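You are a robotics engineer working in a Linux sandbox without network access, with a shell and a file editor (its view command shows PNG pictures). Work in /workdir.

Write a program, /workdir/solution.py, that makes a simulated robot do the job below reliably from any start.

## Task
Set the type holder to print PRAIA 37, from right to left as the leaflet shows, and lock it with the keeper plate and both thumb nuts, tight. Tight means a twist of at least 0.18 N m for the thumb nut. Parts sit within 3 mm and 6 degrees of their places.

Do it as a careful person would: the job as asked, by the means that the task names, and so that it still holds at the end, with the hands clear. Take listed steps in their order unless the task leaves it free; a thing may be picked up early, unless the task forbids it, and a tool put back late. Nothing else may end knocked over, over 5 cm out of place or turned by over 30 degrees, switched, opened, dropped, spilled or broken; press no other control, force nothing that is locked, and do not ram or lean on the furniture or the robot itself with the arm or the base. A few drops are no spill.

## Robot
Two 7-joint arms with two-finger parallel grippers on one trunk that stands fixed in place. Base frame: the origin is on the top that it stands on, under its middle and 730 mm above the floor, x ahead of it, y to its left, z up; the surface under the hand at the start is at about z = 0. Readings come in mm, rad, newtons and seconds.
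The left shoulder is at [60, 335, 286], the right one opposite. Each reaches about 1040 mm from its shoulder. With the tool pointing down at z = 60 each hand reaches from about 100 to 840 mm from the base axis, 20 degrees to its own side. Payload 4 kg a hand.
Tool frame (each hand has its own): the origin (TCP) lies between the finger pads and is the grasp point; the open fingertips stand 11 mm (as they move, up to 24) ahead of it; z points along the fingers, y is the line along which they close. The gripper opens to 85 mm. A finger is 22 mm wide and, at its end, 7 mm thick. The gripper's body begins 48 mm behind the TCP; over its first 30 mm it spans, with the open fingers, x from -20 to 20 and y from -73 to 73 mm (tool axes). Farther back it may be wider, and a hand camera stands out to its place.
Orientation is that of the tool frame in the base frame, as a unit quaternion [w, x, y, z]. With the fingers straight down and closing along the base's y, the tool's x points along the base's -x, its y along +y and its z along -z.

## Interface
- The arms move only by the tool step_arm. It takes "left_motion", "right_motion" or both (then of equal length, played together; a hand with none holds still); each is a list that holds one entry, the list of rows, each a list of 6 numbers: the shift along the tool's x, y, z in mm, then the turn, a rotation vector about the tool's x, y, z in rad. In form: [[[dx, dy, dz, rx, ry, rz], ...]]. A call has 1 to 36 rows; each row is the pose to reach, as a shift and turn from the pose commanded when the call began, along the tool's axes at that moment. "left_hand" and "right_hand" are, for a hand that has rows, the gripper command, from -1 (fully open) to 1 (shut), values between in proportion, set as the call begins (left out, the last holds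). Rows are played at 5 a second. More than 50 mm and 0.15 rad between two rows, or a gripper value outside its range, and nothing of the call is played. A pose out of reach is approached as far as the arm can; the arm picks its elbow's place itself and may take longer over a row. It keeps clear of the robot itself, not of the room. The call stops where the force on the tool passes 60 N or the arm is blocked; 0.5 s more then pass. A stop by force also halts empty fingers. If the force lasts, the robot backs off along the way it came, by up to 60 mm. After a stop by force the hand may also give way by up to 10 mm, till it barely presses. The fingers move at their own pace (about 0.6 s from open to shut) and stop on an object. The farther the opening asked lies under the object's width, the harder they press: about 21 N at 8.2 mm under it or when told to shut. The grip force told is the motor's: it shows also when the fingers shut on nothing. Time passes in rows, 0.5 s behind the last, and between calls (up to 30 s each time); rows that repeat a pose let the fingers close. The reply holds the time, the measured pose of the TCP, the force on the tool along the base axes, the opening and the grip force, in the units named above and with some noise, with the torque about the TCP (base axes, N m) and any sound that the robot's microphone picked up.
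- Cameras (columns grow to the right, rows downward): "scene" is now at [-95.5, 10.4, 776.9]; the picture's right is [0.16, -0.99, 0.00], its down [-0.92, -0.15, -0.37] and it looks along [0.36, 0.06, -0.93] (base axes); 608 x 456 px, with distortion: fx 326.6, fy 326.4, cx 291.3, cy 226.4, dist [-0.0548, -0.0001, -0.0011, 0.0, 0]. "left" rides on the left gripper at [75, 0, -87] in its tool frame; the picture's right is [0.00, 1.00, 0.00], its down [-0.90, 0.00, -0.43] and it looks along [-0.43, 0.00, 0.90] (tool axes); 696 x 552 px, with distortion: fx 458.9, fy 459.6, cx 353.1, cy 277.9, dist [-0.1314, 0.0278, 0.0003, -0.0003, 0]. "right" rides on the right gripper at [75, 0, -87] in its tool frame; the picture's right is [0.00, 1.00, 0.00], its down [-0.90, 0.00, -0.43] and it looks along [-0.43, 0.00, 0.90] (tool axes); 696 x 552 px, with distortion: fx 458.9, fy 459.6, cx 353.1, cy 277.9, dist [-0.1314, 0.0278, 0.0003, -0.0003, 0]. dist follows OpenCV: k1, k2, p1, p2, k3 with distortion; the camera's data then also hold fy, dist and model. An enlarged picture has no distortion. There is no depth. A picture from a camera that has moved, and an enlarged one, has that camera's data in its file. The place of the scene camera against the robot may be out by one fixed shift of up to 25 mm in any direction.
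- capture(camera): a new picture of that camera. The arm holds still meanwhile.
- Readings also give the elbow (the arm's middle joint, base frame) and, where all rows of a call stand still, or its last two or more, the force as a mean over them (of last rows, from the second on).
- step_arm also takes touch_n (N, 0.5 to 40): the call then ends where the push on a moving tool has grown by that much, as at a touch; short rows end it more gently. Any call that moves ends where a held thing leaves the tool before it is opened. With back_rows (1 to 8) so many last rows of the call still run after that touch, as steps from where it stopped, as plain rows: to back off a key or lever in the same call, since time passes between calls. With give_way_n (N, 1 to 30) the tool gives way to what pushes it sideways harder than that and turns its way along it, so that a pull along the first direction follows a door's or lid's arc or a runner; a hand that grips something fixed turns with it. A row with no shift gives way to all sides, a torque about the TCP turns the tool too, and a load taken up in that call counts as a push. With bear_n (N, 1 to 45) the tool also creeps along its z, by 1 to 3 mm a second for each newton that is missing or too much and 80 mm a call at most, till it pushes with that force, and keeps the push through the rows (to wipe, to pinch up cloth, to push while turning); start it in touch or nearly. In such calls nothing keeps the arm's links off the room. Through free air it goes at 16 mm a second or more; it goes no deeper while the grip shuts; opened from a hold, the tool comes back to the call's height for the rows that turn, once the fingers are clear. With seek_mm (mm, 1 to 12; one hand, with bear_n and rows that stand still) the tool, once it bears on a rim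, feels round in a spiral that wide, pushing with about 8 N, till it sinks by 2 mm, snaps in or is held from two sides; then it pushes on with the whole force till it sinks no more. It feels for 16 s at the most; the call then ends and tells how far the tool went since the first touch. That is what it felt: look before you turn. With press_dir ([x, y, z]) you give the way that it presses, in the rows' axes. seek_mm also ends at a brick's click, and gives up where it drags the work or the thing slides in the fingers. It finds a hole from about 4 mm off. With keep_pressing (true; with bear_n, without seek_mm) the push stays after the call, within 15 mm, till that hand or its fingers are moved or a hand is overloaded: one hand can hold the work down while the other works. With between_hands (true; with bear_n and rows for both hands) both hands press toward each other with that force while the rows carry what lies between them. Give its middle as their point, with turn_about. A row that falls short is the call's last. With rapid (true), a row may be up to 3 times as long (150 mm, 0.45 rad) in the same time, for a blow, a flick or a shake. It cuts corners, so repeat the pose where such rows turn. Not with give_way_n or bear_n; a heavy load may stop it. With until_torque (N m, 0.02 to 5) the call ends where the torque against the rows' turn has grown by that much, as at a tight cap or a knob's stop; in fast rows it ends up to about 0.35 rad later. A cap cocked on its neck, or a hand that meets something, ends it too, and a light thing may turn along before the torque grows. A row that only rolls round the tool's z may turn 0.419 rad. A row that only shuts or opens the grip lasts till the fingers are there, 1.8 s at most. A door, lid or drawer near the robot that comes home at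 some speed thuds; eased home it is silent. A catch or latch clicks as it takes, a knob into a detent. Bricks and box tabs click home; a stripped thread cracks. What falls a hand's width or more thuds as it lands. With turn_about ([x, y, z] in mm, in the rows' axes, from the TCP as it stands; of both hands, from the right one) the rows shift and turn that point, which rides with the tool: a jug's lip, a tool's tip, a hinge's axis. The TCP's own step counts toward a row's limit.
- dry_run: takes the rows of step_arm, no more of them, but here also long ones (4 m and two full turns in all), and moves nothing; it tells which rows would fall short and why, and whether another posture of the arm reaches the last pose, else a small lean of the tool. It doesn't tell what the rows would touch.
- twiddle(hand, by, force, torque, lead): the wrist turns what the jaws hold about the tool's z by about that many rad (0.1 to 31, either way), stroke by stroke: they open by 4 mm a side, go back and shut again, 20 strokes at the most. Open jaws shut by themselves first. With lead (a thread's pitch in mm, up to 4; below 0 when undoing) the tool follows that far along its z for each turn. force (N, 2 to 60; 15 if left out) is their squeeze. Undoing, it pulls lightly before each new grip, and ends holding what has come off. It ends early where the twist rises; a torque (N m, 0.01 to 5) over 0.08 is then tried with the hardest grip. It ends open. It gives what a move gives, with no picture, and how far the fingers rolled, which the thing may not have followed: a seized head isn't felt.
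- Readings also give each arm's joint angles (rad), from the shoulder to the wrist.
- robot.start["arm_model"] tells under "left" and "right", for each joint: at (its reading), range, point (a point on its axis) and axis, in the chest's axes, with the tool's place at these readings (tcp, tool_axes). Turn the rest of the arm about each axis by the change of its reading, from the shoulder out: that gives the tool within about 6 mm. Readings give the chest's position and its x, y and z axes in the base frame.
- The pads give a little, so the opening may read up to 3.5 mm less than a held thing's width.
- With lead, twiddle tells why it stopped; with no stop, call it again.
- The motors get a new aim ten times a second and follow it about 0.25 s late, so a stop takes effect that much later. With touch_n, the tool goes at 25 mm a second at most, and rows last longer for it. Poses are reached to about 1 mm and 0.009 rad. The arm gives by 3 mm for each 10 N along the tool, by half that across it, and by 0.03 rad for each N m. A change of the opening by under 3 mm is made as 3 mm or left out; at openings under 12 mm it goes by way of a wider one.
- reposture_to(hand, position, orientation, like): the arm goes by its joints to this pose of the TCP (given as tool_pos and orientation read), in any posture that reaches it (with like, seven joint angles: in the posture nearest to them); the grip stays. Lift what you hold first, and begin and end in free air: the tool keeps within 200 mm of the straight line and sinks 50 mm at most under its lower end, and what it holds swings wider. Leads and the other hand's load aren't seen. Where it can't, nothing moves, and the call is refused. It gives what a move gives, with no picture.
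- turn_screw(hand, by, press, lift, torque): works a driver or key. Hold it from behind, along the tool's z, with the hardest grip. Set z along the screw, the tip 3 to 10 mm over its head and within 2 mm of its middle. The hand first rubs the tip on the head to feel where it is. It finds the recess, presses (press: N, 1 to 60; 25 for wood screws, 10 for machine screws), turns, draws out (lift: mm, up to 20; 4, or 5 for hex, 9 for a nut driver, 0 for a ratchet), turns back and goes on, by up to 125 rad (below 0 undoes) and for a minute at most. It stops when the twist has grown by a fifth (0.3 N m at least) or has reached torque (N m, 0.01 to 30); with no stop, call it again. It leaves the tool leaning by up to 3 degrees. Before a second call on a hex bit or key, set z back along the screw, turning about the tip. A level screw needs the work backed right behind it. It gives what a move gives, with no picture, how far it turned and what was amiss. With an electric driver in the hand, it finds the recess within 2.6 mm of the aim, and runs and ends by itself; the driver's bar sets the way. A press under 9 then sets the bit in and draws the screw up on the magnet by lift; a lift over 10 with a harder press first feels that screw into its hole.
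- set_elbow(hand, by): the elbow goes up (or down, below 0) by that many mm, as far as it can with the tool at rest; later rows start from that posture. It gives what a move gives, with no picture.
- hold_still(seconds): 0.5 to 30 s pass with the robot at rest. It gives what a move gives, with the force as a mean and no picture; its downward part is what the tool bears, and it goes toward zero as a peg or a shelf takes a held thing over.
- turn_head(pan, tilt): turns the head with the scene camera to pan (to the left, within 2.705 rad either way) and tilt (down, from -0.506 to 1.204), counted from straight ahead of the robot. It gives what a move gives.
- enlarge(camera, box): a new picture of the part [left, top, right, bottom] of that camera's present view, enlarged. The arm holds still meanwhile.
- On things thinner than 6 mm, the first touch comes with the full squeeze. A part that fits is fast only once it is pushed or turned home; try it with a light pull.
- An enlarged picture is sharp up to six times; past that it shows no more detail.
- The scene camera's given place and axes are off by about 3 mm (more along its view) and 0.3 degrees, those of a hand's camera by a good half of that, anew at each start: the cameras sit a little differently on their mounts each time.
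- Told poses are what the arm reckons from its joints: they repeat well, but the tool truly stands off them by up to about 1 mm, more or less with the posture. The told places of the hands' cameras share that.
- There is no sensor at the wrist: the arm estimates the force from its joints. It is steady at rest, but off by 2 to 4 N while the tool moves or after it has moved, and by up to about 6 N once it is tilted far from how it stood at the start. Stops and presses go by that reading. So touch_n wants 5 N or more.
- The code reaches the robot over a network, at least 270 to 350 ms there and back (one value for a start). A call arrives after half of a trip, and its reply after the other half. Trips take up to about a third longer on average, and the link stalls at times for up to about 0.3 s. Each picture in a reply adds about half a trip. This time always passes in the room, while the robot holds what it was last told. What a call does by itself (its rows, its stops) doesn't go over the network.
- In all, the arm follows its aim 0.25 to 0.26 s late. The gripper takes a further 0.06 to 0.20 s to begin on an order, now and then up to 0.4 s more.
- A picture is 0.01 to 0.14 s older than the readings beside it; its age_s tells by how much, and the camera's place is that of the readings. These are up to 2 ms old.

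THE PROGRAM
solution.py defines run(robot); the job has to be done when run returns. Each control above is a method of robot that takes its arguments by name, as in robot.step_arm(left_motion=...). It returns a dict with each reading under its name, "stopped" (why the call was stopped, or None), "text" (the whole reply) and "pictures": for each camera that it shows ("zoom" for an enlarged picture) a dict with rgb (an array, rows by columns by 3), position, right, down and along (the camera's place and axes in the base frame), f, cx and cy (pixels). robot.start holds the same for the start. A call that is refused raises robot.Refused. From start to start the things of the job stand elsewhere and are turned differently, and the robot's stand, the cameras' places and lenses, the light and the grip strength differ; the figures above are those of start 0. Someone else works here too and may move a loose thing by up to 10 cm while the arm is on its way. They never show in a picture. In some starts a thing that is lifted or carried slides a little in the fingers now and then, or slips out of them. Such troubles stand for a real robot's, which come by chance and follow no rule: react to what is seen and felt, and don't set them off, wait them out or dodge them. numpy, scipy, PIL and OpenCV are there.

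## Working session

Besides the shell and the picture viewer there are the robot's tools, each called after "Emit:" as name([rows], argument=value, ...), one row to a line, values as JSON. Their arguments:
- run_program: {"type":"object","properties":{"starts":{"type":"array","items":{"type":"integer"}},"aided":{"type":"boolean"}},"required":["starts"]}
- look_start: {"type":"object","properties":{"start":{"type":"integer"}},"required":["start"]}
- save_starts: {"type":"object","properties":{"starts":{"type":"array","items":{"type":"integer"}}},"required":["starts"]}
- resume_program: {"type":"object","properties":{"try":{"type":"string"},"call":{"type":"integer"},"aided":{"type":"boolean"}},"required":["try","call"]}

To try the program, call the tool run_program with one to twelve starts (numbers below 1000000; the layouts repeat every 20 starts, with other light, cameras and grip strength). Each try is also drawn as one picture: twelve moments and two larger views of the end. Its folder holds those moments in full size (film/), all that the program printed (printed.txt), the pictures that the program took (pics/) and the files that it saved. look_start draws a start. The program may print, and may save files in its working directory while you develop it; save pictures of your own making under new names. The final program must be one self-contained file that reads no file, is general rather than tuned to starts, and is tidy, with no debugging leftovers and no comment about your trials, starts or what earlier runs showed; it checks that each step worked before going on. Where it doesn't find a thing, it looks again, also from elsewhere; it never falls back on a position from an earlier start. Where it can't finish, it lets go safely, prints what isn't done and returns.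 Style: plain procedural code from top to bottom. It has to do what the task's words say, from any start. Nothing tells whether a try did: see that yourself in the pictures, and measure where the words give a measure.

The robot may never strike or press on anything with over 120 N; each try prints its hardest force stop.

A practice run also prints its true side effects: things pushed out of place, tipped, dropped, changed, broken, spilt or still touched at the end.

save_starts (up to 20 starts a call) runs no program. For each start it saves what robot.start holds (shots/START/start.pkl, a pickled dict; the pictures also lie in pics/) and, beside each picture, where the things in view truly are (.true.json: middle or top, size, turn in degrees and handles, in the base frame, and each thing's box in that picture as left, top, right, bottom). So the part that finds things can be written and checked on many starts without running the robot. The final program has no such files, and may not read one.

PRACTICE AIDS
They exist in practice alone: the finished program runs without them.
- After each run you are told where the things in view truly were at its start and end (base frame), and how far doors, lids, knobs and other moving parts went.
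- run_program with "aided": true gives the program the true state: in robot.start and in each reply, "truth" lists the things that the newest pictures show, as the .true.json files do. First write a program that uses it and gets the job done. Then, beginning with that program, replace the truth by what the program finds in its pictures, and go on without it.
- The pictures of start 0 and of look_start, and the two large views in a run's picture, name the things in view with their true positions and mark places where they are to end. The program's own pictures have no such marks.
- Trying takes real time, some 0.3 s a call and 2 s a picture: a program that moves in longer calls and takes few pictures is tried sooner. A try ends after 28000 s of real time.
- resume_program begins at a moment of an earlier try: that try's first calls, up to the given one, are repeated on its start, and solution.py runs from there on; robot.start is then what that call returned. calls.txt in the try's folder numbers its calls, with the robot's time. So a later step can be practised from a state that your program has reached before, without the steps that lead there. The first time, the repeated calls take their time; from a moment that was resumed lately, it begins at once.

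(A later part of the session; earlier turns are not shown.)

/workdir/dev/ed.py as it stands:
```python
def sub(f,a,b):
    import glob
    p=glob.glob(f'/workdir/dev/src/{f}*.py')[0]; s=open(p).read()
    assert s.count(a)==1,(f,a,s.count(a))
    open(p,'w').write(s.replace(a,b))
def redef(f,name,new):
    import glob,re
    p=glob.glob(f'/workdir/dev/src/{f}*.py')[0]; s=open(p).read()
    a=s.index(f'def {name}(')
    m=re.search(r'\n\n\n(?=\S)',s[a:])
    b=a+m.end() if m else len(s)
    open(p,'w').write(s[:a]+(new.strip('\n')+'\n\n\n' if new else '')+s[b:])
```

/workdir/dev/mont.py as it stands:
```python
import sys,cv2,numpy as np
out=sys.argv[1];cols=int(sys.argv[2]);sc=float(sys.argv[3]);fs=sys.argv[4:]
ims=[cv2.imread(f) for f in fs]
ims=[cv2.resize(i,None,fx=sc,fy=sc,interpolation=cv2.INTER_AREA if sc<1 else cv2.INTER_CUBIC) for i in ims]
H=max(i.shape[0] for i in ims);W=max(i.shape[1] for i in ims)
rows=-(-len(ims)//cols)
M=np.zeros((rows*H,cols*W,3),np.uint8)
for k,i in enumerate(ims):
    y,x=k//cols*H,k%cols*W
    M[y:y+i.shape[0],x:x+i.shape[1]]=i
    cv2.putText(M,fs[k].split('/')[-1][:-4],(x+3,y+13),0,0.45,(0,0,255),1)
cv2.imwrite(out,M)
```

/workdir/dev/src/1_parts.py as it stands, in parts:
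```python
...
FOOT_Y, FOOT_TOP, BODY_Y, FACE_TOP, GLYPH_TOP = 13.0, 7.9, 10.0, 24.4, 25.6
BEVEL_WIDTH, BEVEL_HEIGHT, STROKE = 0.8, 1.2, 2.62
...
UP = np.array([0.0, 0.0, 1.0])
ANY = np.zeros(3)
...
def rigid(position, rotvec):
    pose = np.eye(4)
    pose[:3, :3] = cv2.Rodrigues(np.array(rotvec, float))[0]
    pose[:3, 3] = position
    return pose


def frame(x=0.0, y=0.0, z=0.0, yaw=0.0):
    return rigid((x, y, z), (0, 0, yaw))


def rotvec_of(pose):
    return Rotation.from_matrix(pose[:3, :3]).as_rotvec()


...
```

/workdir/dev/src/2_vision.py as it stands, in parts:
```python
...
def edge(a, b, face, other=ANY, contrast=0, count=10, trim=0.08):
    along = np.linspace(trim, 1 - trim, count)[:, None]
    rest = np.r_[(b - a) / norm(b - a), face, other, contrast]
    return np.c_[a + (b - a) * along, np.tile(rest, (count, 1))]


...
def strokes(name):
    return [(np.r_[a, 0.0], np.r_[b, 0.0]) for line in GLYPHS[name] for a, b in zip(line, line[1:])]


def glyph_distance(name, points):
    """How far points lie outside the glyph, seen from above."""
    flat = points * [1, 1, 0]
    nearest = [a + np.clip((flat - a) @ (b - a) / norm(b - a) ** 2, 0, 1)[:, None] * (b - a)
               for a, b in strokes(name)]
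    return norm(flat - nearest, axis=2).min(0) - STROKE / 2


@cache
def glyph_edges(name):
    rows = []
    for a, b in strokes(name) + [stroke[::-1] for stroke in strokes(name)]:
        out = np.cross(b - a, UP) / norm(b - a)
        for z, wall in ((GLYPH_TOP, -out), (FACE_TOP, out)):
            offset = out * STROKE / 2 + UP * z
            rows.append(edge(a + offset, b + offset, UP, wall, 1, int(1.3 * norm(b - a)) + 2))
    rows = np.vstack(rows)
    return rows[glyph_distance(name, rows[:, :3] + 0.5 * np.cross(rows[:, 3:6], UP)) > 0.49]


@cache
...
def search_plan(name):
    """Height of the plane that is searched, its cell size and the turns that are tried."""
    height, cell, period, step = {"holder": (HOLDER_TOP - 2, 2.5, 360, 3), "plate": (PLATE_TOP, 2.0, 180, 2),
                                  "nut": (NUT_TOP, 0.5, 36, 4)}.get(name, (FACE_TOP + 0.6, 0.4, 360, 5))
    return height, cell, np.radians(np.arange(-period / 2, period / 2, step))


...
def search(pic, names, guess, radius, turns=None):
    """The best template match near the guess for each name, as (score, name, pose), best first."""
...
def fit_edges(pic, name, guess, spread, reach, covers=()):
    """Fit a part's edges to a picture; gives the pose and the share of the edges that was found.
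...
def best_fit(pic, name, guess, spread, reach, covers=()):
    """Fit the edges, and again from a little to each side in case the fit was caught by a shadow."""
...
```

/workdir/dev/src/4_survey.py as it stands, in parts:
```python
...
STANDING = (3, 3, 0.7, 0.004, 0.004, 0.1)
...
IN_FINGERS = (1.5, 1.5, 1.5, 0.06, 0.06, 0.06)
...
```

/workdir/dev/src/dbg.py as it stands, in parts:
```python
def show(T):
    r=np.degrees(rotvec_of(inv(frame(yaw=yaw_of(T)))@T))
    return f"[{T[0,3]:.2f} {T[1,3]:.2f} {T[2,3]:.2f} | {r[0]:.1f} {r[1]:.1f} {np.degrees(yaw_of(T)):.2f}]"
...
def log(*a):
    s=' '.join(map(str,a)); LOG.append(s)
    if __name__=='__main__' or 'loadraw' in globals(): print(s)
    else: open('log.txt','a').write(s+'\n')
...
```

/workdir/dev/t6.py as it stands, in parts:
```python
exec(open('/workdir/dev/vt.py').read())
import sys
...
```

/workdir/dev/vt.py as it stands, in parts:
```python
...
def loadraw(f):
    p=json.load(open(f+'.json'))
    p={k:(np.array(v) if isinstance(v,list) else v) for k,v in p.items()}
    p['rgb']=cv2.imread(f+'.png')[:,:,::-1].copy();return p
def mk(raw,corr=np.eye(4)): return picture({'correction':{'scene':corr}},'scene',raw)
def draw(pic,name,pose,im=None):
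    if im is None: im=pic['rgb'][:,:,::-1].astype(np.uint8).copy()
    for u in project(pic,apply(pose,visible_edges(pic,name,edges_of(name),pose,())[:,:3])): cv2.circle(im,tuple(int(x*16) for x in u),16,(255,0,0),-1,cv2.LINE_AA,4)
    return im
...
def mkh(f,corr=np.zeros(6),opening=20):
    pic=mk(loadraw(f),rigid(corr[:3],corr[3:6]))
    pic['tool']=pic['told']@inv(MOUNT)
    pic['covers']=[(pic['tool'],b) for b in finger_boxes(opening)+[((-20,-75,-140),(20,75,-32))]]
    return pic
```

```bash
cd /workdir; grep -A8 "^pick plate" runs/014_start2/log.txt | cut -c1-200; grep "measure holder" runs/014_start8/log.txt | head -3 | cut -c1-200; grep -h "in hand change" runs/014_start*/log.txt | awk '{gsub(/[\[\]]/,""); if (($4*$4+$5*$5+$6*$6)>0.8 || ($8*$8+$9*$9+$10*$10)>1.5) print}'; grep -c "left the tool" runs/014_start*/printed.txt; grep -h "measure" runs/014_start[1-7]/log.txt | awk '$5<0.7 || $7<0.75' | cut -c1-150 | head -40; python3 dev/mont.py dev/a.png 3 0.7 $(ls runs/014_start2/pics/*_left.png | tail -2|head -1) $(ls runs/014_start8/pics/*_right.png | sed -n 2p) $(ls runs/014_start3/pics/*_right.png | tail -1)
```

```text
pick plate left cost 0.88 lean 0.0 direct True polar [-1.44, 499.54, 23.86, -0.42, 0.0, 0.0]
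   measure plate: plate score 0.91 share 1.00 [125.87 -165.78 0.09 | -0.0 -0.1 -86.62] from guess [0.65 -0.80 0.09 | -0.0 -0.1 0.24]
   holder share 0.95 [327.18 -47.93 -0.19 | -0.1 0.0 5.21]
   held plate share 0.99
   in hand change [0.25 -0.31 -0.23 | -0.3 -0.3 0.11] opening 42.2
   holder share 1.00 [327.16 -47.66 -0.12 | -0.0 -0.0 5.27]
      part at [0.28 -0.00 48.11 | -0.1 0.2 -0.10] for [0.00 0.00 48.50 | 0.0 0.0 0.00]
      part at [0.14 -0.32 22.21 | 0.2 -0.1 -0.22] for [0.00 0.00 22.00 | 0.0 0.0 0.00]
   measure plate: plate score 0.59 share 0.14 [326.24 -43.89 21.86 | -0.0 0.0 -0.14] from guess [-0.57 3.96 0.01 | 0.0 0.0 -5.38]
   measure holder: holder score 0.57 share 1.00 [391.55 -42.61 15.30 | -0.1 -0.1 90.87] from guess [-0.11 8.45 15.30 | -0.1 -0.1 0.87]
   measure holder: holder score 0.49 share 0.96 [387.78 -55.28 -1.67 | 0.1 -0.1 90.97] from guess [-12.61 3.96 -1.67 | 0.1 -0.1 0.10]
   measure holder: holder score 0.56 share 1.00 [391.53 -42.62 -0.01 | -0.0 -0.1 90.87] from guess [-0.12 -1.53 -0.01 | -0.0 -0.1 0.87]
   in hand change -1.46 -0.30 0.39 | -0.2 3.5 0.23 opening 20.0
   in hand change 0.34 -0.08 0.87 | 0.1 0.1 -0.01 opening 20.0
   in hand change -1.40 -0.32 0.42 | -0.4 3.7 -0.00 opening 20.1
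   in hand change -0.83 0.42 -0.19 | 0.5 0.1 0.12 opening 19.9
   in hand change -0.14 0.23 0.26 | 1.3 1.6 0.10 opening 20.0
   in hand change 0.71 -0.55 0.56 | 0.0 0.0 -0.03 opening 20.0
   in hand change 0.24 -0.03 -1.53 | -0.1 -0.0 0.03 opening 20.0
   in hand change -0.21 -0.99 0.40 | -0.6 -0.2 0.05 opening 16.5
   in hand change 0.30 0.11 -3.46 | 0.2 -0.1 -0.23 opening 42.1
runs/014_start1/printed.txt:1
runs/014_start2/printed.txt:0
runs/014_start3/printed.txt:3
runs/014_start4/printed.txt:0
runs/014_start5/printed.txt:0
runs/014_start6/printed.txt:0
runs/014_start7/printed.txt:0
runs/014_start8/printed.txt:0
   measure P: P score 0.75 share 0.64 [375.33 -37.09 46.66 | -0.2 3.4 -88.44] from guess [-1.46 -0.30 0.39 | -0.2 3.5 0.23]
   measure nut: nut score 0.60 share 0.82 [376.48 -73.16 54.05 | -0.1 -0.1 -16.64] from guess [-0.24 0.03 0.15 | 0.2 -0.0 -0.04]
   measure nut: nut score 0.68 share 0.82 [372.91 94.45 54.21 | -0.3 0.0 19.07] from guess [-0.17 -0.18 0.18 | -0.1 -0.0 -0.11]
   measure P: P score 0.63 share 0.64 [375.60 -44.20 46.91 | -0.4 3.8 5.13] from guess [-1.40 -0.32 0.42 | -0.4 3.7 -0.00]
   measure R: R score 0.59 share 0.80 [361.14 -44.49 45.64 | 0.1 -0.2 5.21] from guess [-0.17 -0.05 -0.11 | -0.1 0.1 -0.04]
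   measure A: A score 0.65 share 0.78 [343.51 -46.46 45.97 | 0.2 0.1 5.20] from guess [0.08 -0.16 0.11 | -0.1 0.1 0.09]
   measure I: I score 0.45 share 0.79 [328.24 -47.94 45.84 | -0.2 0.2 -174.44] from guess [0.29 0.22 0.12 | -0.1 0.1 0.55]
   measure I: I score 0.64 share 0.83 [151.29 39.22 40.36 | 0.4 -0.1 166.61] from guess [0.27 0.33 0.04 | 0.0 0.1 0.71]
   measure I: I score 0.64 share 0.81 [329.53 -47.62 46.10 | -0.1 0.1 5.54] from guess [0.66 -0.19 0.06 | -0.0 0.1 0.04]
   measure A: A score 0.65 share 0.77 [313.57 -48.30 45.70 | -0.1 0.1 5.07] from guess [0.05 -0.33 -0.32 | -0.1 0.1 0.14]
   measure 3: 3 score 0.60 share 0.89 [287.07 -50.67 46.11 | -0.1 0.2 5.35] from guess [0.29 -0.14 -0.37 | 0.1 0.0 0.08]
   measure 7: 7 score 0.67 share 0.87 [271.81 -52.67 45.53 | 0.1 0.0 5.18] from guess [0.50 -0.24 0.16 | 0.0 0.0 -0.14]
   measure plate: plate score 0.59 share 0.14 [326.24 -43.89 21.86 | -0.0 0.0 -0.14] from guess [-0.57 3.96 0.01 | 0.0 0.0 -5.38]
   measure holder: holder score 0.92 share 0.68 [321.29 -46.14 10.70 | -0.1 1.2 4.78] from guess [-3.54 1.47 10.70 | -0.1 1.2 -1.22]
   measure holder: holder score 0.66 share 0.99 [377.95 22.63 0.13 | -0.1 -0.1 -98.98] from guess [-5.09 8.90 0.13 | -0.1 -0.1 -0.01]
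   measure R: R score 0.67 share 0.78 [143.76 -223.57 39.65 | 0.1 -0.1 28.99] from guess [-0.11 -0.41 0.15 | 0.0 -0.1 0.36]
   measure I: I score 0.69 share 0.86 [159.51 -62.98 39.91 | -0.0 0.1 18.29] from guess [-0.08 0.03 -0.22 | -0.0 0.1 0.09]
   measure I: I score 0.69 share 0.85 [159.31 -64.06 39.79 | -0.0 -0.1 18.18] from guess [0.04 -0.10 -0.12 | -0.0 0.0 0.03]
   measure plate: plate score 0.47 share 0.45 [692.07 256.67 -0.24 | 0.0 -0.0 79.52] from guess [412.07 256.67 -0.24 | 0.0 -0.0 79.52]
   measure I: I score 0.65 share 0.97 [296.17 40.22 46.41 | -0.2 -0.4 89.69] from guess [-0.38 -0.23 -0.04 | -0.1 -0.2 -0.03]
   measure I: I score 0.67 share 0.98 [176.67 -111.70 38.65 | 0.2 -0.3 75.63] from guess [0.06 0.08 -0.24 | 0.3 -0.0 0.16]
   measure I: I score 0.65 share 1.00 [295.86 40.47 45.90 | -0.1 -0.4 89.66] from guess [-0.39 -0.24 0.10 | -0.2 -0.3 0.00]
   measure I: I score 0.66 share 0.95 [175.98 -111.48 38.82 | -0.3 -0.1 75.04] from guess [0.05 -0.07 0.15 | 0.1 0.1 0.06]
   measure I: I score 0.65 share 0.97 [296.63 41.22 45.75 | -0.3 -0.3 89.58] from guess [-0.10 -0.06 -0.26 | -0.2 -0.2 -0.07]
   measure I: I score 0.67 share 0.97 [176.08 -111.37 39.66 | 0.2 0.1 75.39] from guess [-0.06 -0.10 0.18 | 0.1 0.1 0.10]
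   measure I: I score 0.66 share 0.97 [296.23 40.31 46.16 | -0.3 -0.3 89.98] from guess [-0.22 -0.16 0.01 | -0.2 -0.3 -0.04]
   measure I: I score 0.67 share 0.96 [175.57 -111.55 39.34 | -0.0 0.0 74.83] from guess [0.01 -0.09 0.07 | 0.0 0.1 0.05]
   measure I: I score 0.66 share 0.97 [296.47 40.30 47.02 | -0.2 -0.3 89.60] from guess [-0.24 -0.15 0.44 | -0.1 -0.3 0.02]
   measure I: I score 0.68 share 0.96 [176.35 -112.07 39.78 | 0.2 -0.1 74.99] from guess [-0.10 -0.05 0.16 | 0.0 0.0 0.04]
   measure I: I score 0.66 share 0.98 [296.28 40.12 46.50 | -0.1 -0.3 89.71] from guess [-0.39 -0.02 0.11 | -0.1 -0.2 -0.04]
   measure I: I score 0.67 share 0.99 [176.78 -111.31 39.32 | -0.0 -0.1 75.30] from guess [0.06 -0.12 0.17 | -0.1 0.0 0.08]
   measure I: I score 0.65 share 0.97 [296.40 40.76 46.30 | 0.1 -0.5 89.61] from guess [-0.03 -0.02 0.08 | 0.1 -0.2 -0.00]
   measure I: I score 0.67 share 0.99 [177.00 -112.24 39.16 | -0.2 -0.2 75.04] from guess [0.04 -0.13 0.18 | -0.1 0.0 -0.02]
   measure I: I score 0.66 share 1.00 [296.49 40.21 46.45 | 0.2 -0.4 89.79] from guess [-0.37 0.01 -0.04 | 0.1 -0.2 -0.04]
   measure I: I score 0.67 share 0.99 [176.37 -112.25 39.24 | -0.1 0.0 74.67] from guess [0.03 -0.06 0.06 | 0.1 0.1 0.01]
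   measure I: I score 0.66 share 0.93 [295.87 40.59 46.27 | -0.4 -0.1 89.69] from guess [-0.08 -0.23 0.22 | -0.2 -0.2 -0.20]
   measure I: I score 0.67 share 0.97 [176.28 -111.54 39.58 | 0.3 -0.2 75.37] from guess [-0.05 0.06 0.20 | 0.4 0.0 0.24]
   measure I: I score 0.66 share 0.98 [296.62 40.18 46.24 | -0.2 -0.3 89.53] from guess [-0.19 -0.19 0.24 | -0.0 -0.2 0.04]
   measure I: I score 0.67 share 0.97 [176.19 -111.59 38.96 | 0.1 -0.3 74.95] from guess [-0.08 -0.05 0.24 | 0.2 0.0 0.09]
   measure I: I score 0.66 share 0.99 [296.67 40.43 46.28 | 0.0 -0.1 89.56] from guess [-0.27 -0.11 0.11 | 0.0 -0.2 0.07]
```

View /workdir/dev/a.png

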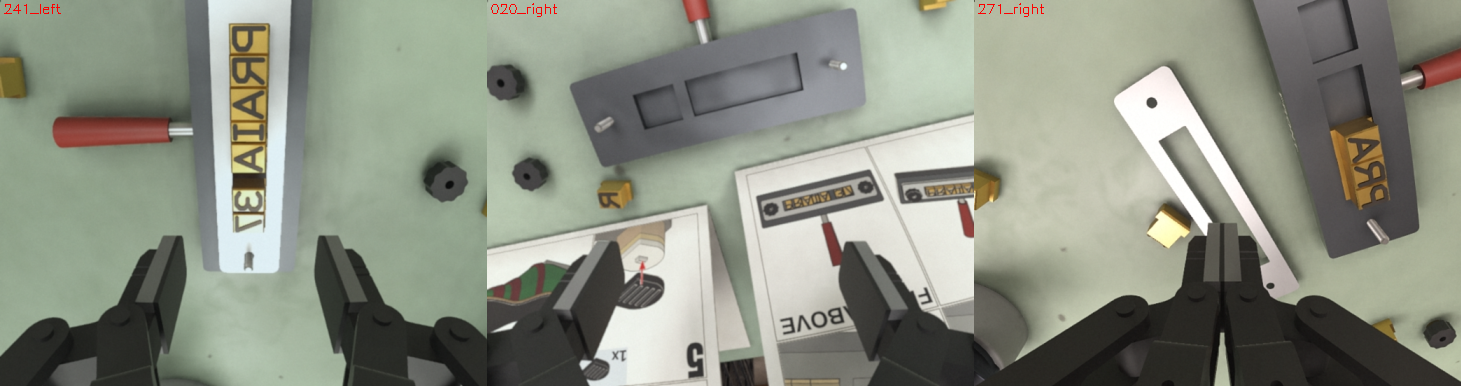

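```bash
cd /workdir && grep -h -B2 "left the tool" runs/014_start[13]/printed.txt | cut -c1-150; grep -h "LOST\|^pick\|put down\|in hand" runs/014_start3/log.txt | cut -c1-100|head -40;  grep -h -A14 "LOST" runs/014_start[13]/log.txt | grep -v "measure" | cut -c1-90 | head -50;  python3 dev/mont.py dev/a.png 3 0.7 $(ls runs/014_start1/pics/*_zoom.png | sed -n 14,16p) $(ls runs/014_start2/pics/*_zoom.png | sed -n 14,16p)
```

```text
      > t288.2 l n2 [1.0] at [205.8, -260.5, 35.0] err [-0.1, -0.1, 0.0] F [0.7, 1.1, 0.9] o 14.0 g 39.6 j7 0.283  
      > t290.1 l n5 [] at [205.8, -259.9, 65.4] err [-0.1, 0.5, 0.4] F [0.3, 0.0, -0.4] o 14.0 g 39.6 j7 0.298  
      > t295.0 l n18 [] at [175.9, -248.0, 74.9] err [0.1, -0.1, 0.4] F [1.7, -0.9, 0.7] o 0.0 g 31.2 j7 2.149 STOP stopped in row 18 (left hand): the
--
      > t158.4 l n2 [1.0] at [144.5, -224.1, 35.3] err [0.3, -0.2, 0.4] F [-1.1, 1.8, -1.2] o 16.4 g 36.1 j7 -0.291  
      > t160.1 l n4 [] at [144.9, -224.3, 65.4] err [0.7, -0.4, 0.5] F [0.2, 1.3, -4.1] o 16.4 g 35.1 j7 -0.274  
      > t161.5 l n3 [] at [175.5, -208.1, 75.1] err [-0.8, 0.2, 0.3] F [-2.3, 0.6, -1.1] o 0.0 g 28.7 j7 -0.216 STOP stopped in row 3 (left hand): the
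--
      > t226.8 l n2 [1.0] at [198.0, -69.9, 35.6] err [0.1, -0.1, -0.0] F [-0.7, 0.9, -1.2] o 20.0 g 35.7 j7 1.504  
      > t228.4 l n4 [] at [198.2, -69.7, 65.9] err [0.3, 0.1, 0.3] F [-0.7, 2.7, -2.7] o 20.0 g 35.6 j7 1.559  
      > t230.1 l n16 [] at [220.4, -66.5, 111.8] err [-152.7, -64.3, 20.5] F [-1.6, 1.3, -1.5] o 0.0 g 28.4 j7 1.517 STOP stopped in row 5 (left hand)
--
      > t392.9 r n2 [1.0] at [154.6, -65.8, 35.6] err [0.5, 0.2, 0.1] F [2.9, 1.0, -0.1] o 20.0 g 36.2 j7 -1.166  
      > t394.7 r n4 [] at [153.9, -66.5, 66.1] err [-0.2, -0.5, 0.6] F [1.0, 0.1, -3.1] o 20.0 g 35.7 j7 -1.131  
      > t397.0 r n12 [] at [293.2, 23.5, 82.9] err [-87.7, -24.6, -8.4] F [1.4, 1.4, -3.5] o 0.0 g 29.2 j7 -0.304 STOP stopped in row 8 (right hand): 
pick P right cost 0.09 lean 0 direct False polar [1.26, 538.84, 34.33, -0.09, 0.0, 0.0]
put down at [224.00 200.00 0.00 | 0.0 0.0 65.87]
   in hand change [-0.06 -0.01 -0.00 | -0.4 0.1 0.24] opening 20.0
pick P right cost 0.77 lean 0.0 direct True polar [1.27, 554.79, 35.33, 2.52, 0.0, 0.0]
   in hand change [0.09 -0.13 -0.70 | 0.3 -0.2 0.14] opening 20.0
pick R left cost 0.56 lean 0.15 direct False polar [-1.35, 634.53, 35.83, -1.3, -0.08, -0.13]
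put down at [144.00 -224.00 0.00 | 0.0 0.0 28.58]
   in hand change [-0.11 -0.41 0.15 | 0.0 -0.1 0.36] opening 16.4
pick R left cost 0.97 lean 0.0 direct True polar [-1.43, 561.73, 35.33, -2.43, 0.0, 0.0]
pick R left cost 0.33 lean 0 direct False polar [-1.42, 560.33, 34.46, -0.85, 0.0, 0.0]
put down at [176.00 -208.00 0.00 | 0.0 0.0 28.51]
LOST
pick R left cost 1.36 lean 0.0 direct True polar [-1.4, 556.44, 35.33, -2.38, 0.0, 0.0]
   in hand change [-0.16 -0.03 0.30 | -0.1 0.2 0.28] opening 20.0
pick A left cost 0.11 lean 0.0 direct True polar [-1.24, 422.91, 35.33, 1.52, 0.0, 0.0]
LOST
pick A left cost 0.59 lean 0.0 direct True polar [-1.22, 382.03, 35.33, 1.46, 0.0, 0.0]
pick A right cost 0.66 lean 0.0 direct True polar [1.16, 329.06, 35.33, -1.69, 0.0, 0.0]
   in hand change [-0.19 -0.01 -0.54 | -0.2 -0.2 -0.05] opening 20.0
pick I right cost 0.27 lean 0.0 direct True polar [0.73, 284.63, 35.33, -0.92, 0.0, 0.0]
   in hand change [-0.18 0.46 0.74 | -0.3 0.1 0.04] opening 20.0
put down at [160.00 -64.00 0.00 | 0.0 0.0 18.25]
   in hand change [-0.08 0.03 -0.22 | -0.0 0.1 0.09] opening 20.0
pick I right cost 0.39 lean 0.0 direct True polar [1.23, 280.27, 35.33, -1.41, 0.0, 0.0]
   in hand change [0.48 0.27 -0.14 | -0.2 0.2 0.12] opening 20.0
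put down at [160.00 -64.00 0.00 | 0.0 0.0 18.32]
   in hand change [0.04 -0.10 -0.12 | -0.0 0.0 0.03] opening 20.0
pick I right cost 0.39 lean 0.0 direct True polar [1.23, 280.26, 35.33, -1.41, 0.0, 0.0]
LOST
LOST
== checkpoint 297.3
   spot [402. 166.] 4 score 0.96 share 0.91 [399.89 164.18 0.85 | -0.1 -0.0 -90.03]
   spot [ 454. -146.] nut score 0.94 share 0.93 [454.44 -147.32 -0.36 | 0.0 0.1 -13.56]
   spot [ 336. -194.] L score 0.95 share 0.89 [338.84 -195.02 0.45 | -0.1 0.1 -90.15]
   spot [ 178. -246.] 7 score 0.94 share 0.84 [176.28 -247.37 0.19 | 0.0 -0.0 34.51]
   spot [ 352. -146.] nut score 0.95 share 0.89 [354.23 -148.16 -0.44 | 0.0 0.1 -10.11]
   spot [ 356. -196.] 7 score 0.60 share 0.45 [338.87 -198.20 0.00 | -0.0 0.0 66.79]
pick 7 left cost 1.44 lean 0.0 direct True polar [-1.38, 591.02, 35.33, -2.48, 0.0, 0.0]
   holder share 0.82 [374.50 10.82 0.07 | 0.0 -0.1 -88.72]
   in hand change [0.34 -0.08 0.87 | 0.1 0.1 -0.01] opening 20.0
--
LOST
== checkpoint 164.1
   spot [128. 102.] A score 0.87 share 0.94 [126.28 100.52 -0.09 | -0.2 0.0 35.98]
   spot [196. -68.] A score 0.91 share 0.92 [194.28 -69.54 -0.13 | 0.1 0.0 173.41]
   spot [ 256. -226.] 7 score 0.96 share 0.95 [254.25 -229.09 0.45 | -0.0 0.0 -169.39]
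   spot [ 158. -214.] R score 0.94 share 0.91 [157.30 -216.61 -0.19 | 0.0 0.0 27.67]
   spot [402. 166.] 4 score 0.92 share 0.85 [399.65 164.64 0.24 | 0.1 -0.1 -89.73]
   spot [ 280. -134.] I score 0.91 share 0.94 [277.17 -137.20 0.09 | -0.0 0.0 -161.78]
   spot [ 456. -230.] nut score 0.95 share 0.95 [456.64 -232.33 0.01 | 0.0 0.0 13.46]
   spot [ 224. -144.] 3 score 0.92 share 0.88 [225.84 -146.72 -0.47 | -0.0 0.1 -128.45]
   spot [ 338. -194.] L score 0.96 share 0.85 [339.06 -194.92 0.45 | -0.1 0.1 -90.03]
   spot [ 388. -226.] nut score 0.94 share 0.89 [390.57 -228.89 -0.14 | 0.0 0.0 -17.71]
pick R left cost 1.36 lean 0.0 direct True polar [-1.4, 556.44, 35.33, -2.38, 0.0, 0.0]
--
LOST
== checkpoint 231.9
   spot [128. 102.] A score 0.87 share 0.95 [126.27 100.52 -0.08 | -0.2 0.0 35.98]
   spot [190. -28.] A score 0.89 share 0.91 [188.60 -28.43 0.21 | 0.0 0.0 178.18]
   spot [ 256. -226.] 7 score 0.96 share 0.95 [254.25 -229.09 0.45 | -0.0 0.0 -169.33]
   spot [ 280. -136.] I score 0.91 share 0.93 [277.17 -137.20 0.10 | 0.0 -0.0 18.29]
   spot [402. 168.] 4 score 0.92 share 0.85 [399.67 164.71 0.19 | 0.1 -0.1 -89.71]
   spot [ 456. -230.] nut score 0.95 share 0.95 [456.65 -232.34 -0.01 | 0.0 0.0 13.47]
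   spot [ 390. -226.] nut score 0.94 share 0.89 [390.55 -228.88 -0.10 | 0.0 0.0 -17.77]
   spot [ 224. -144.] 3 score 0.94 share 0.91 [225.65 -146.70 -0.39 | -0.0 0.1 -128.46]
   spot [ 338. -194.] L score 0.96 share 0.85 [339.03 -194.90 0.51 | -0.1 0.1 -90.09]
pick A left cost 0.59 lean 0.0 direct True polar [-1.22, 382.03, 35.33, 1.46, 0.0, 0.0]
   dry run: left hand would fall short: row 20, 21, 22, 23, 24, 25, 26, 27 (row 20: joint 
--
LOST
== checkpoint 398.8
   spot [128. 102.] A score 0.87 share 0.94 [126.29 100.53 -0.07 | -0.2 0.0 35.98]
   spot [ 256. -226.] 7 score 0.96 share 0.94 [254.27 -229.11 0.48 | -0.0 -0.0 -169.33]
   spot [ 224. -144.] 3 score 0.94 share 0.91 [225.67 -146.71 -0.34 | -0.0 0.1 -128.42]
   spot [402. 168.] 4 score 0.92 share 0.86 [399.69 164.70 0.23 | 0.1 -0.1 -89.74]
   spot [ 456. -230.] nut score 0.95 share 0.96 [456.72 -232.37 -0.01 | 0.0 0.0 13.47]
   spot [ 390. -226.] nut score 0.94 share 0.89 [390.63 -228.91 -0.13 | 0.0 0.0 -17.71]
   spot [ 338. -194.] L score 0.96 share 0.84 [339.08 -194.93 0.51 | -0.1 0.1 -90.11]
```

View /workdir/dev/a.png

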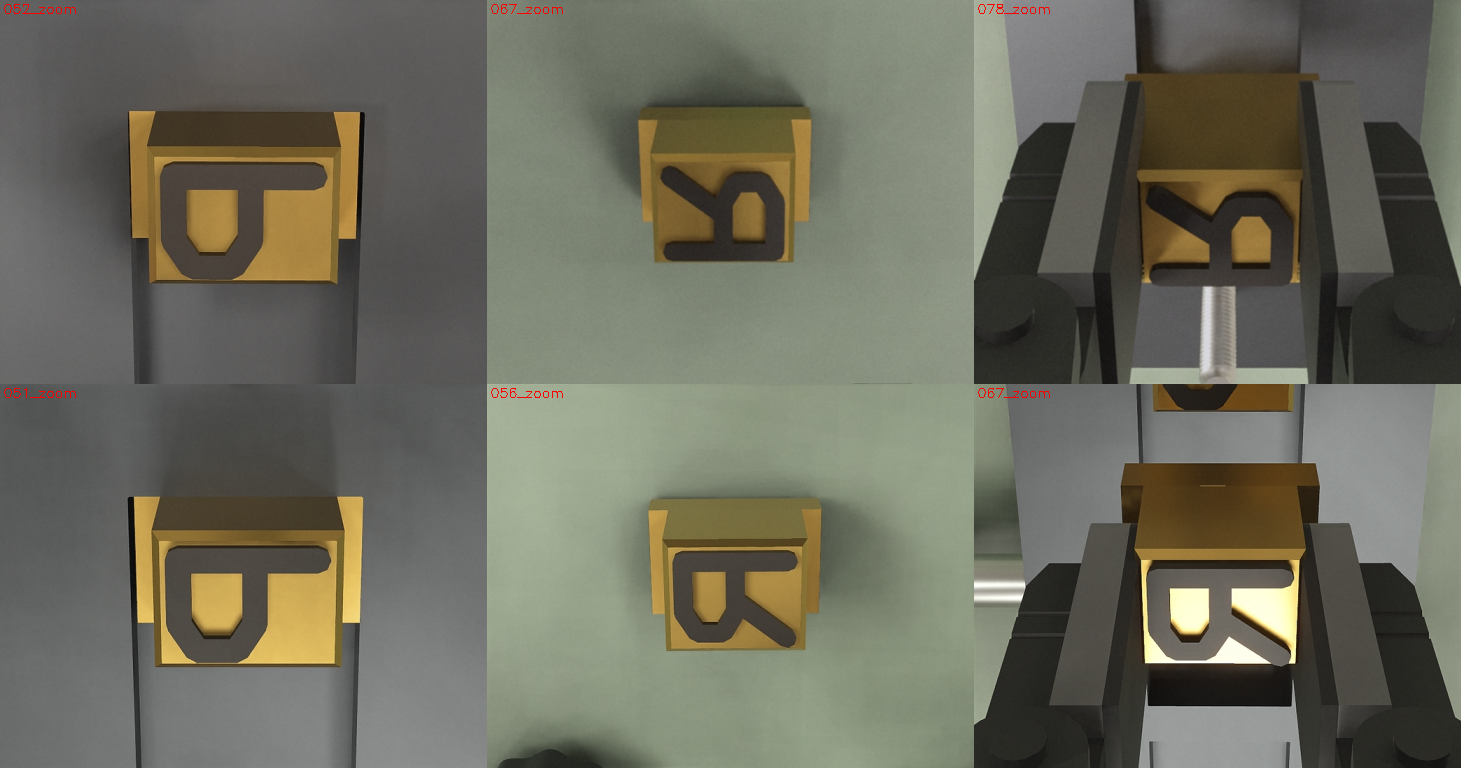

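```bash
cd /workdir && cat > dev/t7.py <<'E'
exec(open('/workdir/dev/vt.py').read())
import re
def P(s):
    v=[float(x) for x in s.replace('|',' ').split()]
    return frame(*v[:3],np.radians(v[5]))@rigid(ANY,np.radians([v[3],v[4],0]))
ims=[]
for s in (1,2):
    L=open(f'/workdir/runs/014_start{s}/log.txt').read()
    c=eval(re.search(r'calibrated \w+: (\[.*\])',L).group(1))
    m=re.search(r'measure P: P score 0... share 0.64 \[(.*)\] from guess \[(.*)\]',L)
    p=P(m.group(1)); g=p@inv(P(m.group(2)))
    f=sorted(glob.glob(f'/workdir/runs/014_start{s}/pics/*_zoom.png'))[12]
    pic=mk(loadraw(f[:-4]),rigid(c[:3],c[3:6]))
    q,sh=fit_edges(pic,'P',g,IN_FINGERS,0.8); print(show(inv(g)@q),sh)
    sc,_,r=search(pic,('P',),g,6,np.radians([-4,0,4]))[0]; print(sc,show(inv(g)@r))
    ims+=[draw(pic,'P',p)[90:460,170:530],draw(pic,'P',q)[90:460,170:530]]
cv2.imwrite('/workdir/dev/a.png',np.hstack(ims))
E
python3 dev/t7.py
```

```text
[-1.11 -0.26 0.62 | -0.1 3.1 0.27] 0.5507246376811594
0.7526677250862122 [0.00 0.00 -0.00 | -0.0 0.0 -0.00]
[-1.38 -0.40 0.46 | -0.6 3.7 0.03] 0.47342995169082125
0.632031261920929 [0.40 -0.03 0.00 | 0.0 -0.0 -4.00]
```

View /workdir/dev/a.png

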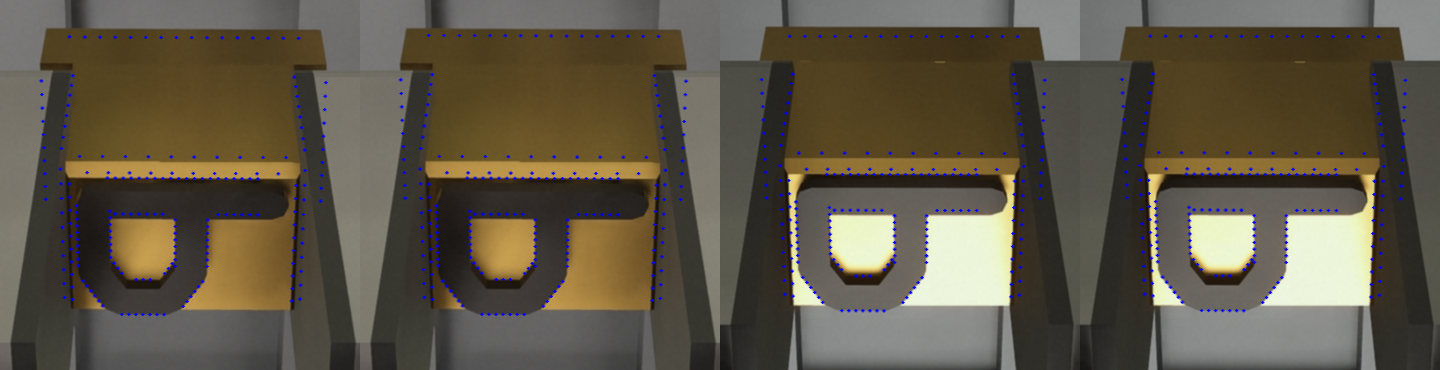

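```bash
cd /workdir && cat > dev/cases.py <<'E'
import re,os
def P(s):
    v=[float(x) for x in s.replace('|',' ').split()]
    return frame(*v[:3],np.radians(v[5]))@rigid(ANY,np.radians([v[3],v[4],0]))
def cases(run):
    L=open(f'/workdir/runs/{run}/log.txt').read().split('\n')
    cal={m.group(1):eval(m.group(2)) for m in re.finditer(r'calibrated (\w+): (\[.*\])','\n'.join(L))}
    zs=[];cam=None
    for f in sorted(glob.glob(f'/workdir/runs/{run}/pics/*.png')):
        k=f[:-4].split('_')[-1]
        if k!='zoom': cam=k
        elif cam!='scene': zs.append((f[:-4],cam))
    ls=[(i,l) for i,l in enumerate(L) if re.match(r'   measure (.|nut):|   nut \[',l)]
    assert len(ls)==len(zs),(run,len(ls),len(zs))
    for (i,l),(f,cam) in zip(ls,zs):
        m=re.search(r'measure (\w+): .* share (....) \[(.*)\] from guess \[(.*)\]',l)
        if not m: continue
        p=P(m.group(3)); g=p@inv(P(m.group(4)))
        held=p[2,3]>28
        yield dict(run=run,f=f,cal=cal[cam],name=m.group(1),share=float(m.group(2)),pose=p,guess=g,held=held,opening=float(L[i+1].split()[-1]) if 'in hand' in L[i+1] else 20 if held else 29)
E
cat > dev/t8.py <<'E'
import sys
exec(open('/workdir/dev/vt.py').read()); exec(open('/workdir/dev/cases.py').read())
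R={}
for s in (1,2,3,4,5,6,7):
    for k,c in enumerate(cases(f'014_start{s}')):
        if s in(4,5) and k>12: break
        pic=mkh(c['f'],c['cal'],c['opening']); n=c['name']
        sc,_,p=search(pic,(n,),c['guess'],4,np.radians([-4,0,4]))[0]
        p,sh=best_fit(pic,n,p,IN_FINGERS if c['held'] else STANDING,2*search_plan(n)[1])
        d=inv(c['guess'])@p
        kind=('nut ' if n=='nut' else '')+('held' if c['held'] else 'set' if p[2,3]>8 else 'table')
        if sh<0.72 or (c['held'] and norm(d[:3,3])>1): print(c['f'][-24:],n,kind,round(sc,2),round(sh,2),c['share'],show(d))
        else: R.setdefault(kind,[]).append(np.r_[sh,d[:3,3],np.degrees(rotvec_of(d))])
for k,v in R.items(): print(k,len(v),np.mean(v,0).round(2),np.std(v,0).round(2))
E
python3 dev/t8.py > /tmp/v0.txt &
sleep 2; python3 - <<'E'
import sys; sys.path.insert(0,'/workdir/dev')
from ed import *
redef('2','glyph_edges','''
def glyph_edges(name):
    """The glyph's far edges; its near walls and their mirror images in the brass are too vague."""
    rows = []
    for a, b in strokes(name) + [stroke[::-1] for stroke in strokes(name)]:
        out = np.cross(b - a, UP) / norm(b - a)
        offset = out * STROKE / 2 + UP * GLYPH_TOP
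        rows.append(edge(a + offset, b + offset, UP, 0.1 * UP - out, 1, int(1.3 * norm(b - a)) + 2))
    rows = np.vstack(rows)
    return rows[glyph_distance(name, rows[:, :3] + 0.5 * np.cross(rows[:, 3:6], UP)) > 0.49]
''')
E
python3 dev/t8.py > /tmp/v1.txt; wait; cat /tmp/v0.txt; echo; cat /tmp/v1.txt
```

```text
014_start1/pics/043_zoom P held 0.75 0.64 0.64 [-1.39 -0.41 0.48 | -0.4 3.5 0.28]
014_start2/pics/042_zoom P held 0.63 0.58 0.64 [-1.43 -0.35 0.42 | -0.5 3.8 0.02]
014_start2/pics/173_zoom A held 0.65 0.72 0.77 [0.06 -0.33 -0.32 | -0.1 0.1 0.14]
014_start3/pics/039_zoom P held 0.75 0.67 0.85 [-1.12 0.06 0.23 | -0.2 3.5 0.28]
014_start5/pics/042_zoom P held 0.72 0.64 0.6 [0.27 -0.21 0.83 | 0.3 1.7 -0.16]
014_start6/pics/040_zoom P held 0.6 0.69 0.76 [-0.12 0.03 0.21 | -0.1 0.2 0.20]
014_start7/pics/054_zoom P held 0.84 0.86 0.95 [0.24 -0.03 -1.53 | -0.1 0.0 0.03]
014_start7/pics/076_zoom R held 0.56 0.82 0.89 [-0.22 -1.01 0.42 | -0.6 -0.2 0.04]
table 55 [ 0.97  0.01 -0.2   0.35 -0.    0.01  0.06] [0.03 0.58 0.63 0.12 0.08 0.08 0.31]
set 37 [ 0.89 -0.16  0.13  0.38 -0.01 -0.04  0.02] [0.06 0.34 0.28 0.18 0.07 0.07 0.15]
held 46 [ 0.88  0.07 -0.01  0.02 -0.03 -0.    0.05] [0.06 0.33 0.21 0.31 0.19 0.14 0.2 ]
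nut table 6 [ 0.9  -0.08  0.1  -0.16 -0.02 -0.02  0.08] [0.05 0.76 0.3  0.1  0.04 0.01 0.31]
nut held 6 [ 0.82 -0.11 -0.    0.03  0.02 -0.07 -0.01] [0.05 0.15 0.28 0.17 0.15 0.07 0.07]

014_start6/pics/263_zoom 7 held 0.82 0.69 0.96 [1.05 -0.20 1.60 | -0.4 1.5 -0.32]
014_start7/pics/054_zoom P held 0.84 0.87 0.95 [0.26 -0.09 -1.56 | -0.2 0.1 -0.05]
014_start7/pics/076_zoom R held 0.56 0.71 0.89 [-0.20 -1.05 0.45 | -0.6 -0.3 -0.02]
table 55 [ 0.96  0.01 -0.2   0.35  0.   -0.    0.06] [0.02 0.58 0.63 0.12 0.08 0.07 0.31]
held 51 [ 0.88  0.05 -0.03  0.01 -0.03  0.01  0.05] [0.06 0.32 0.22 0.31 0.2  0.12 0.2 ]
set 37 [ 0.85 -0.18  0.13  0.37 -0.01 -0.02  0.01] [0.07 0.36 0.28 0.18 0.07 0.11 0.15]
nut table 6 [ 0.9  -0.08  0.1  -0.16 -0.02 -0.02  0.08] [0.05 0.76 0.3  0.1  0.04 0.01 0.31]
nut held 6 [ 0.82 -0.11 -0.    0.03  0.02 -0.07 -0.01] [0.05 0.15 0.28 0.17 0.15 0.07 0.07]
```

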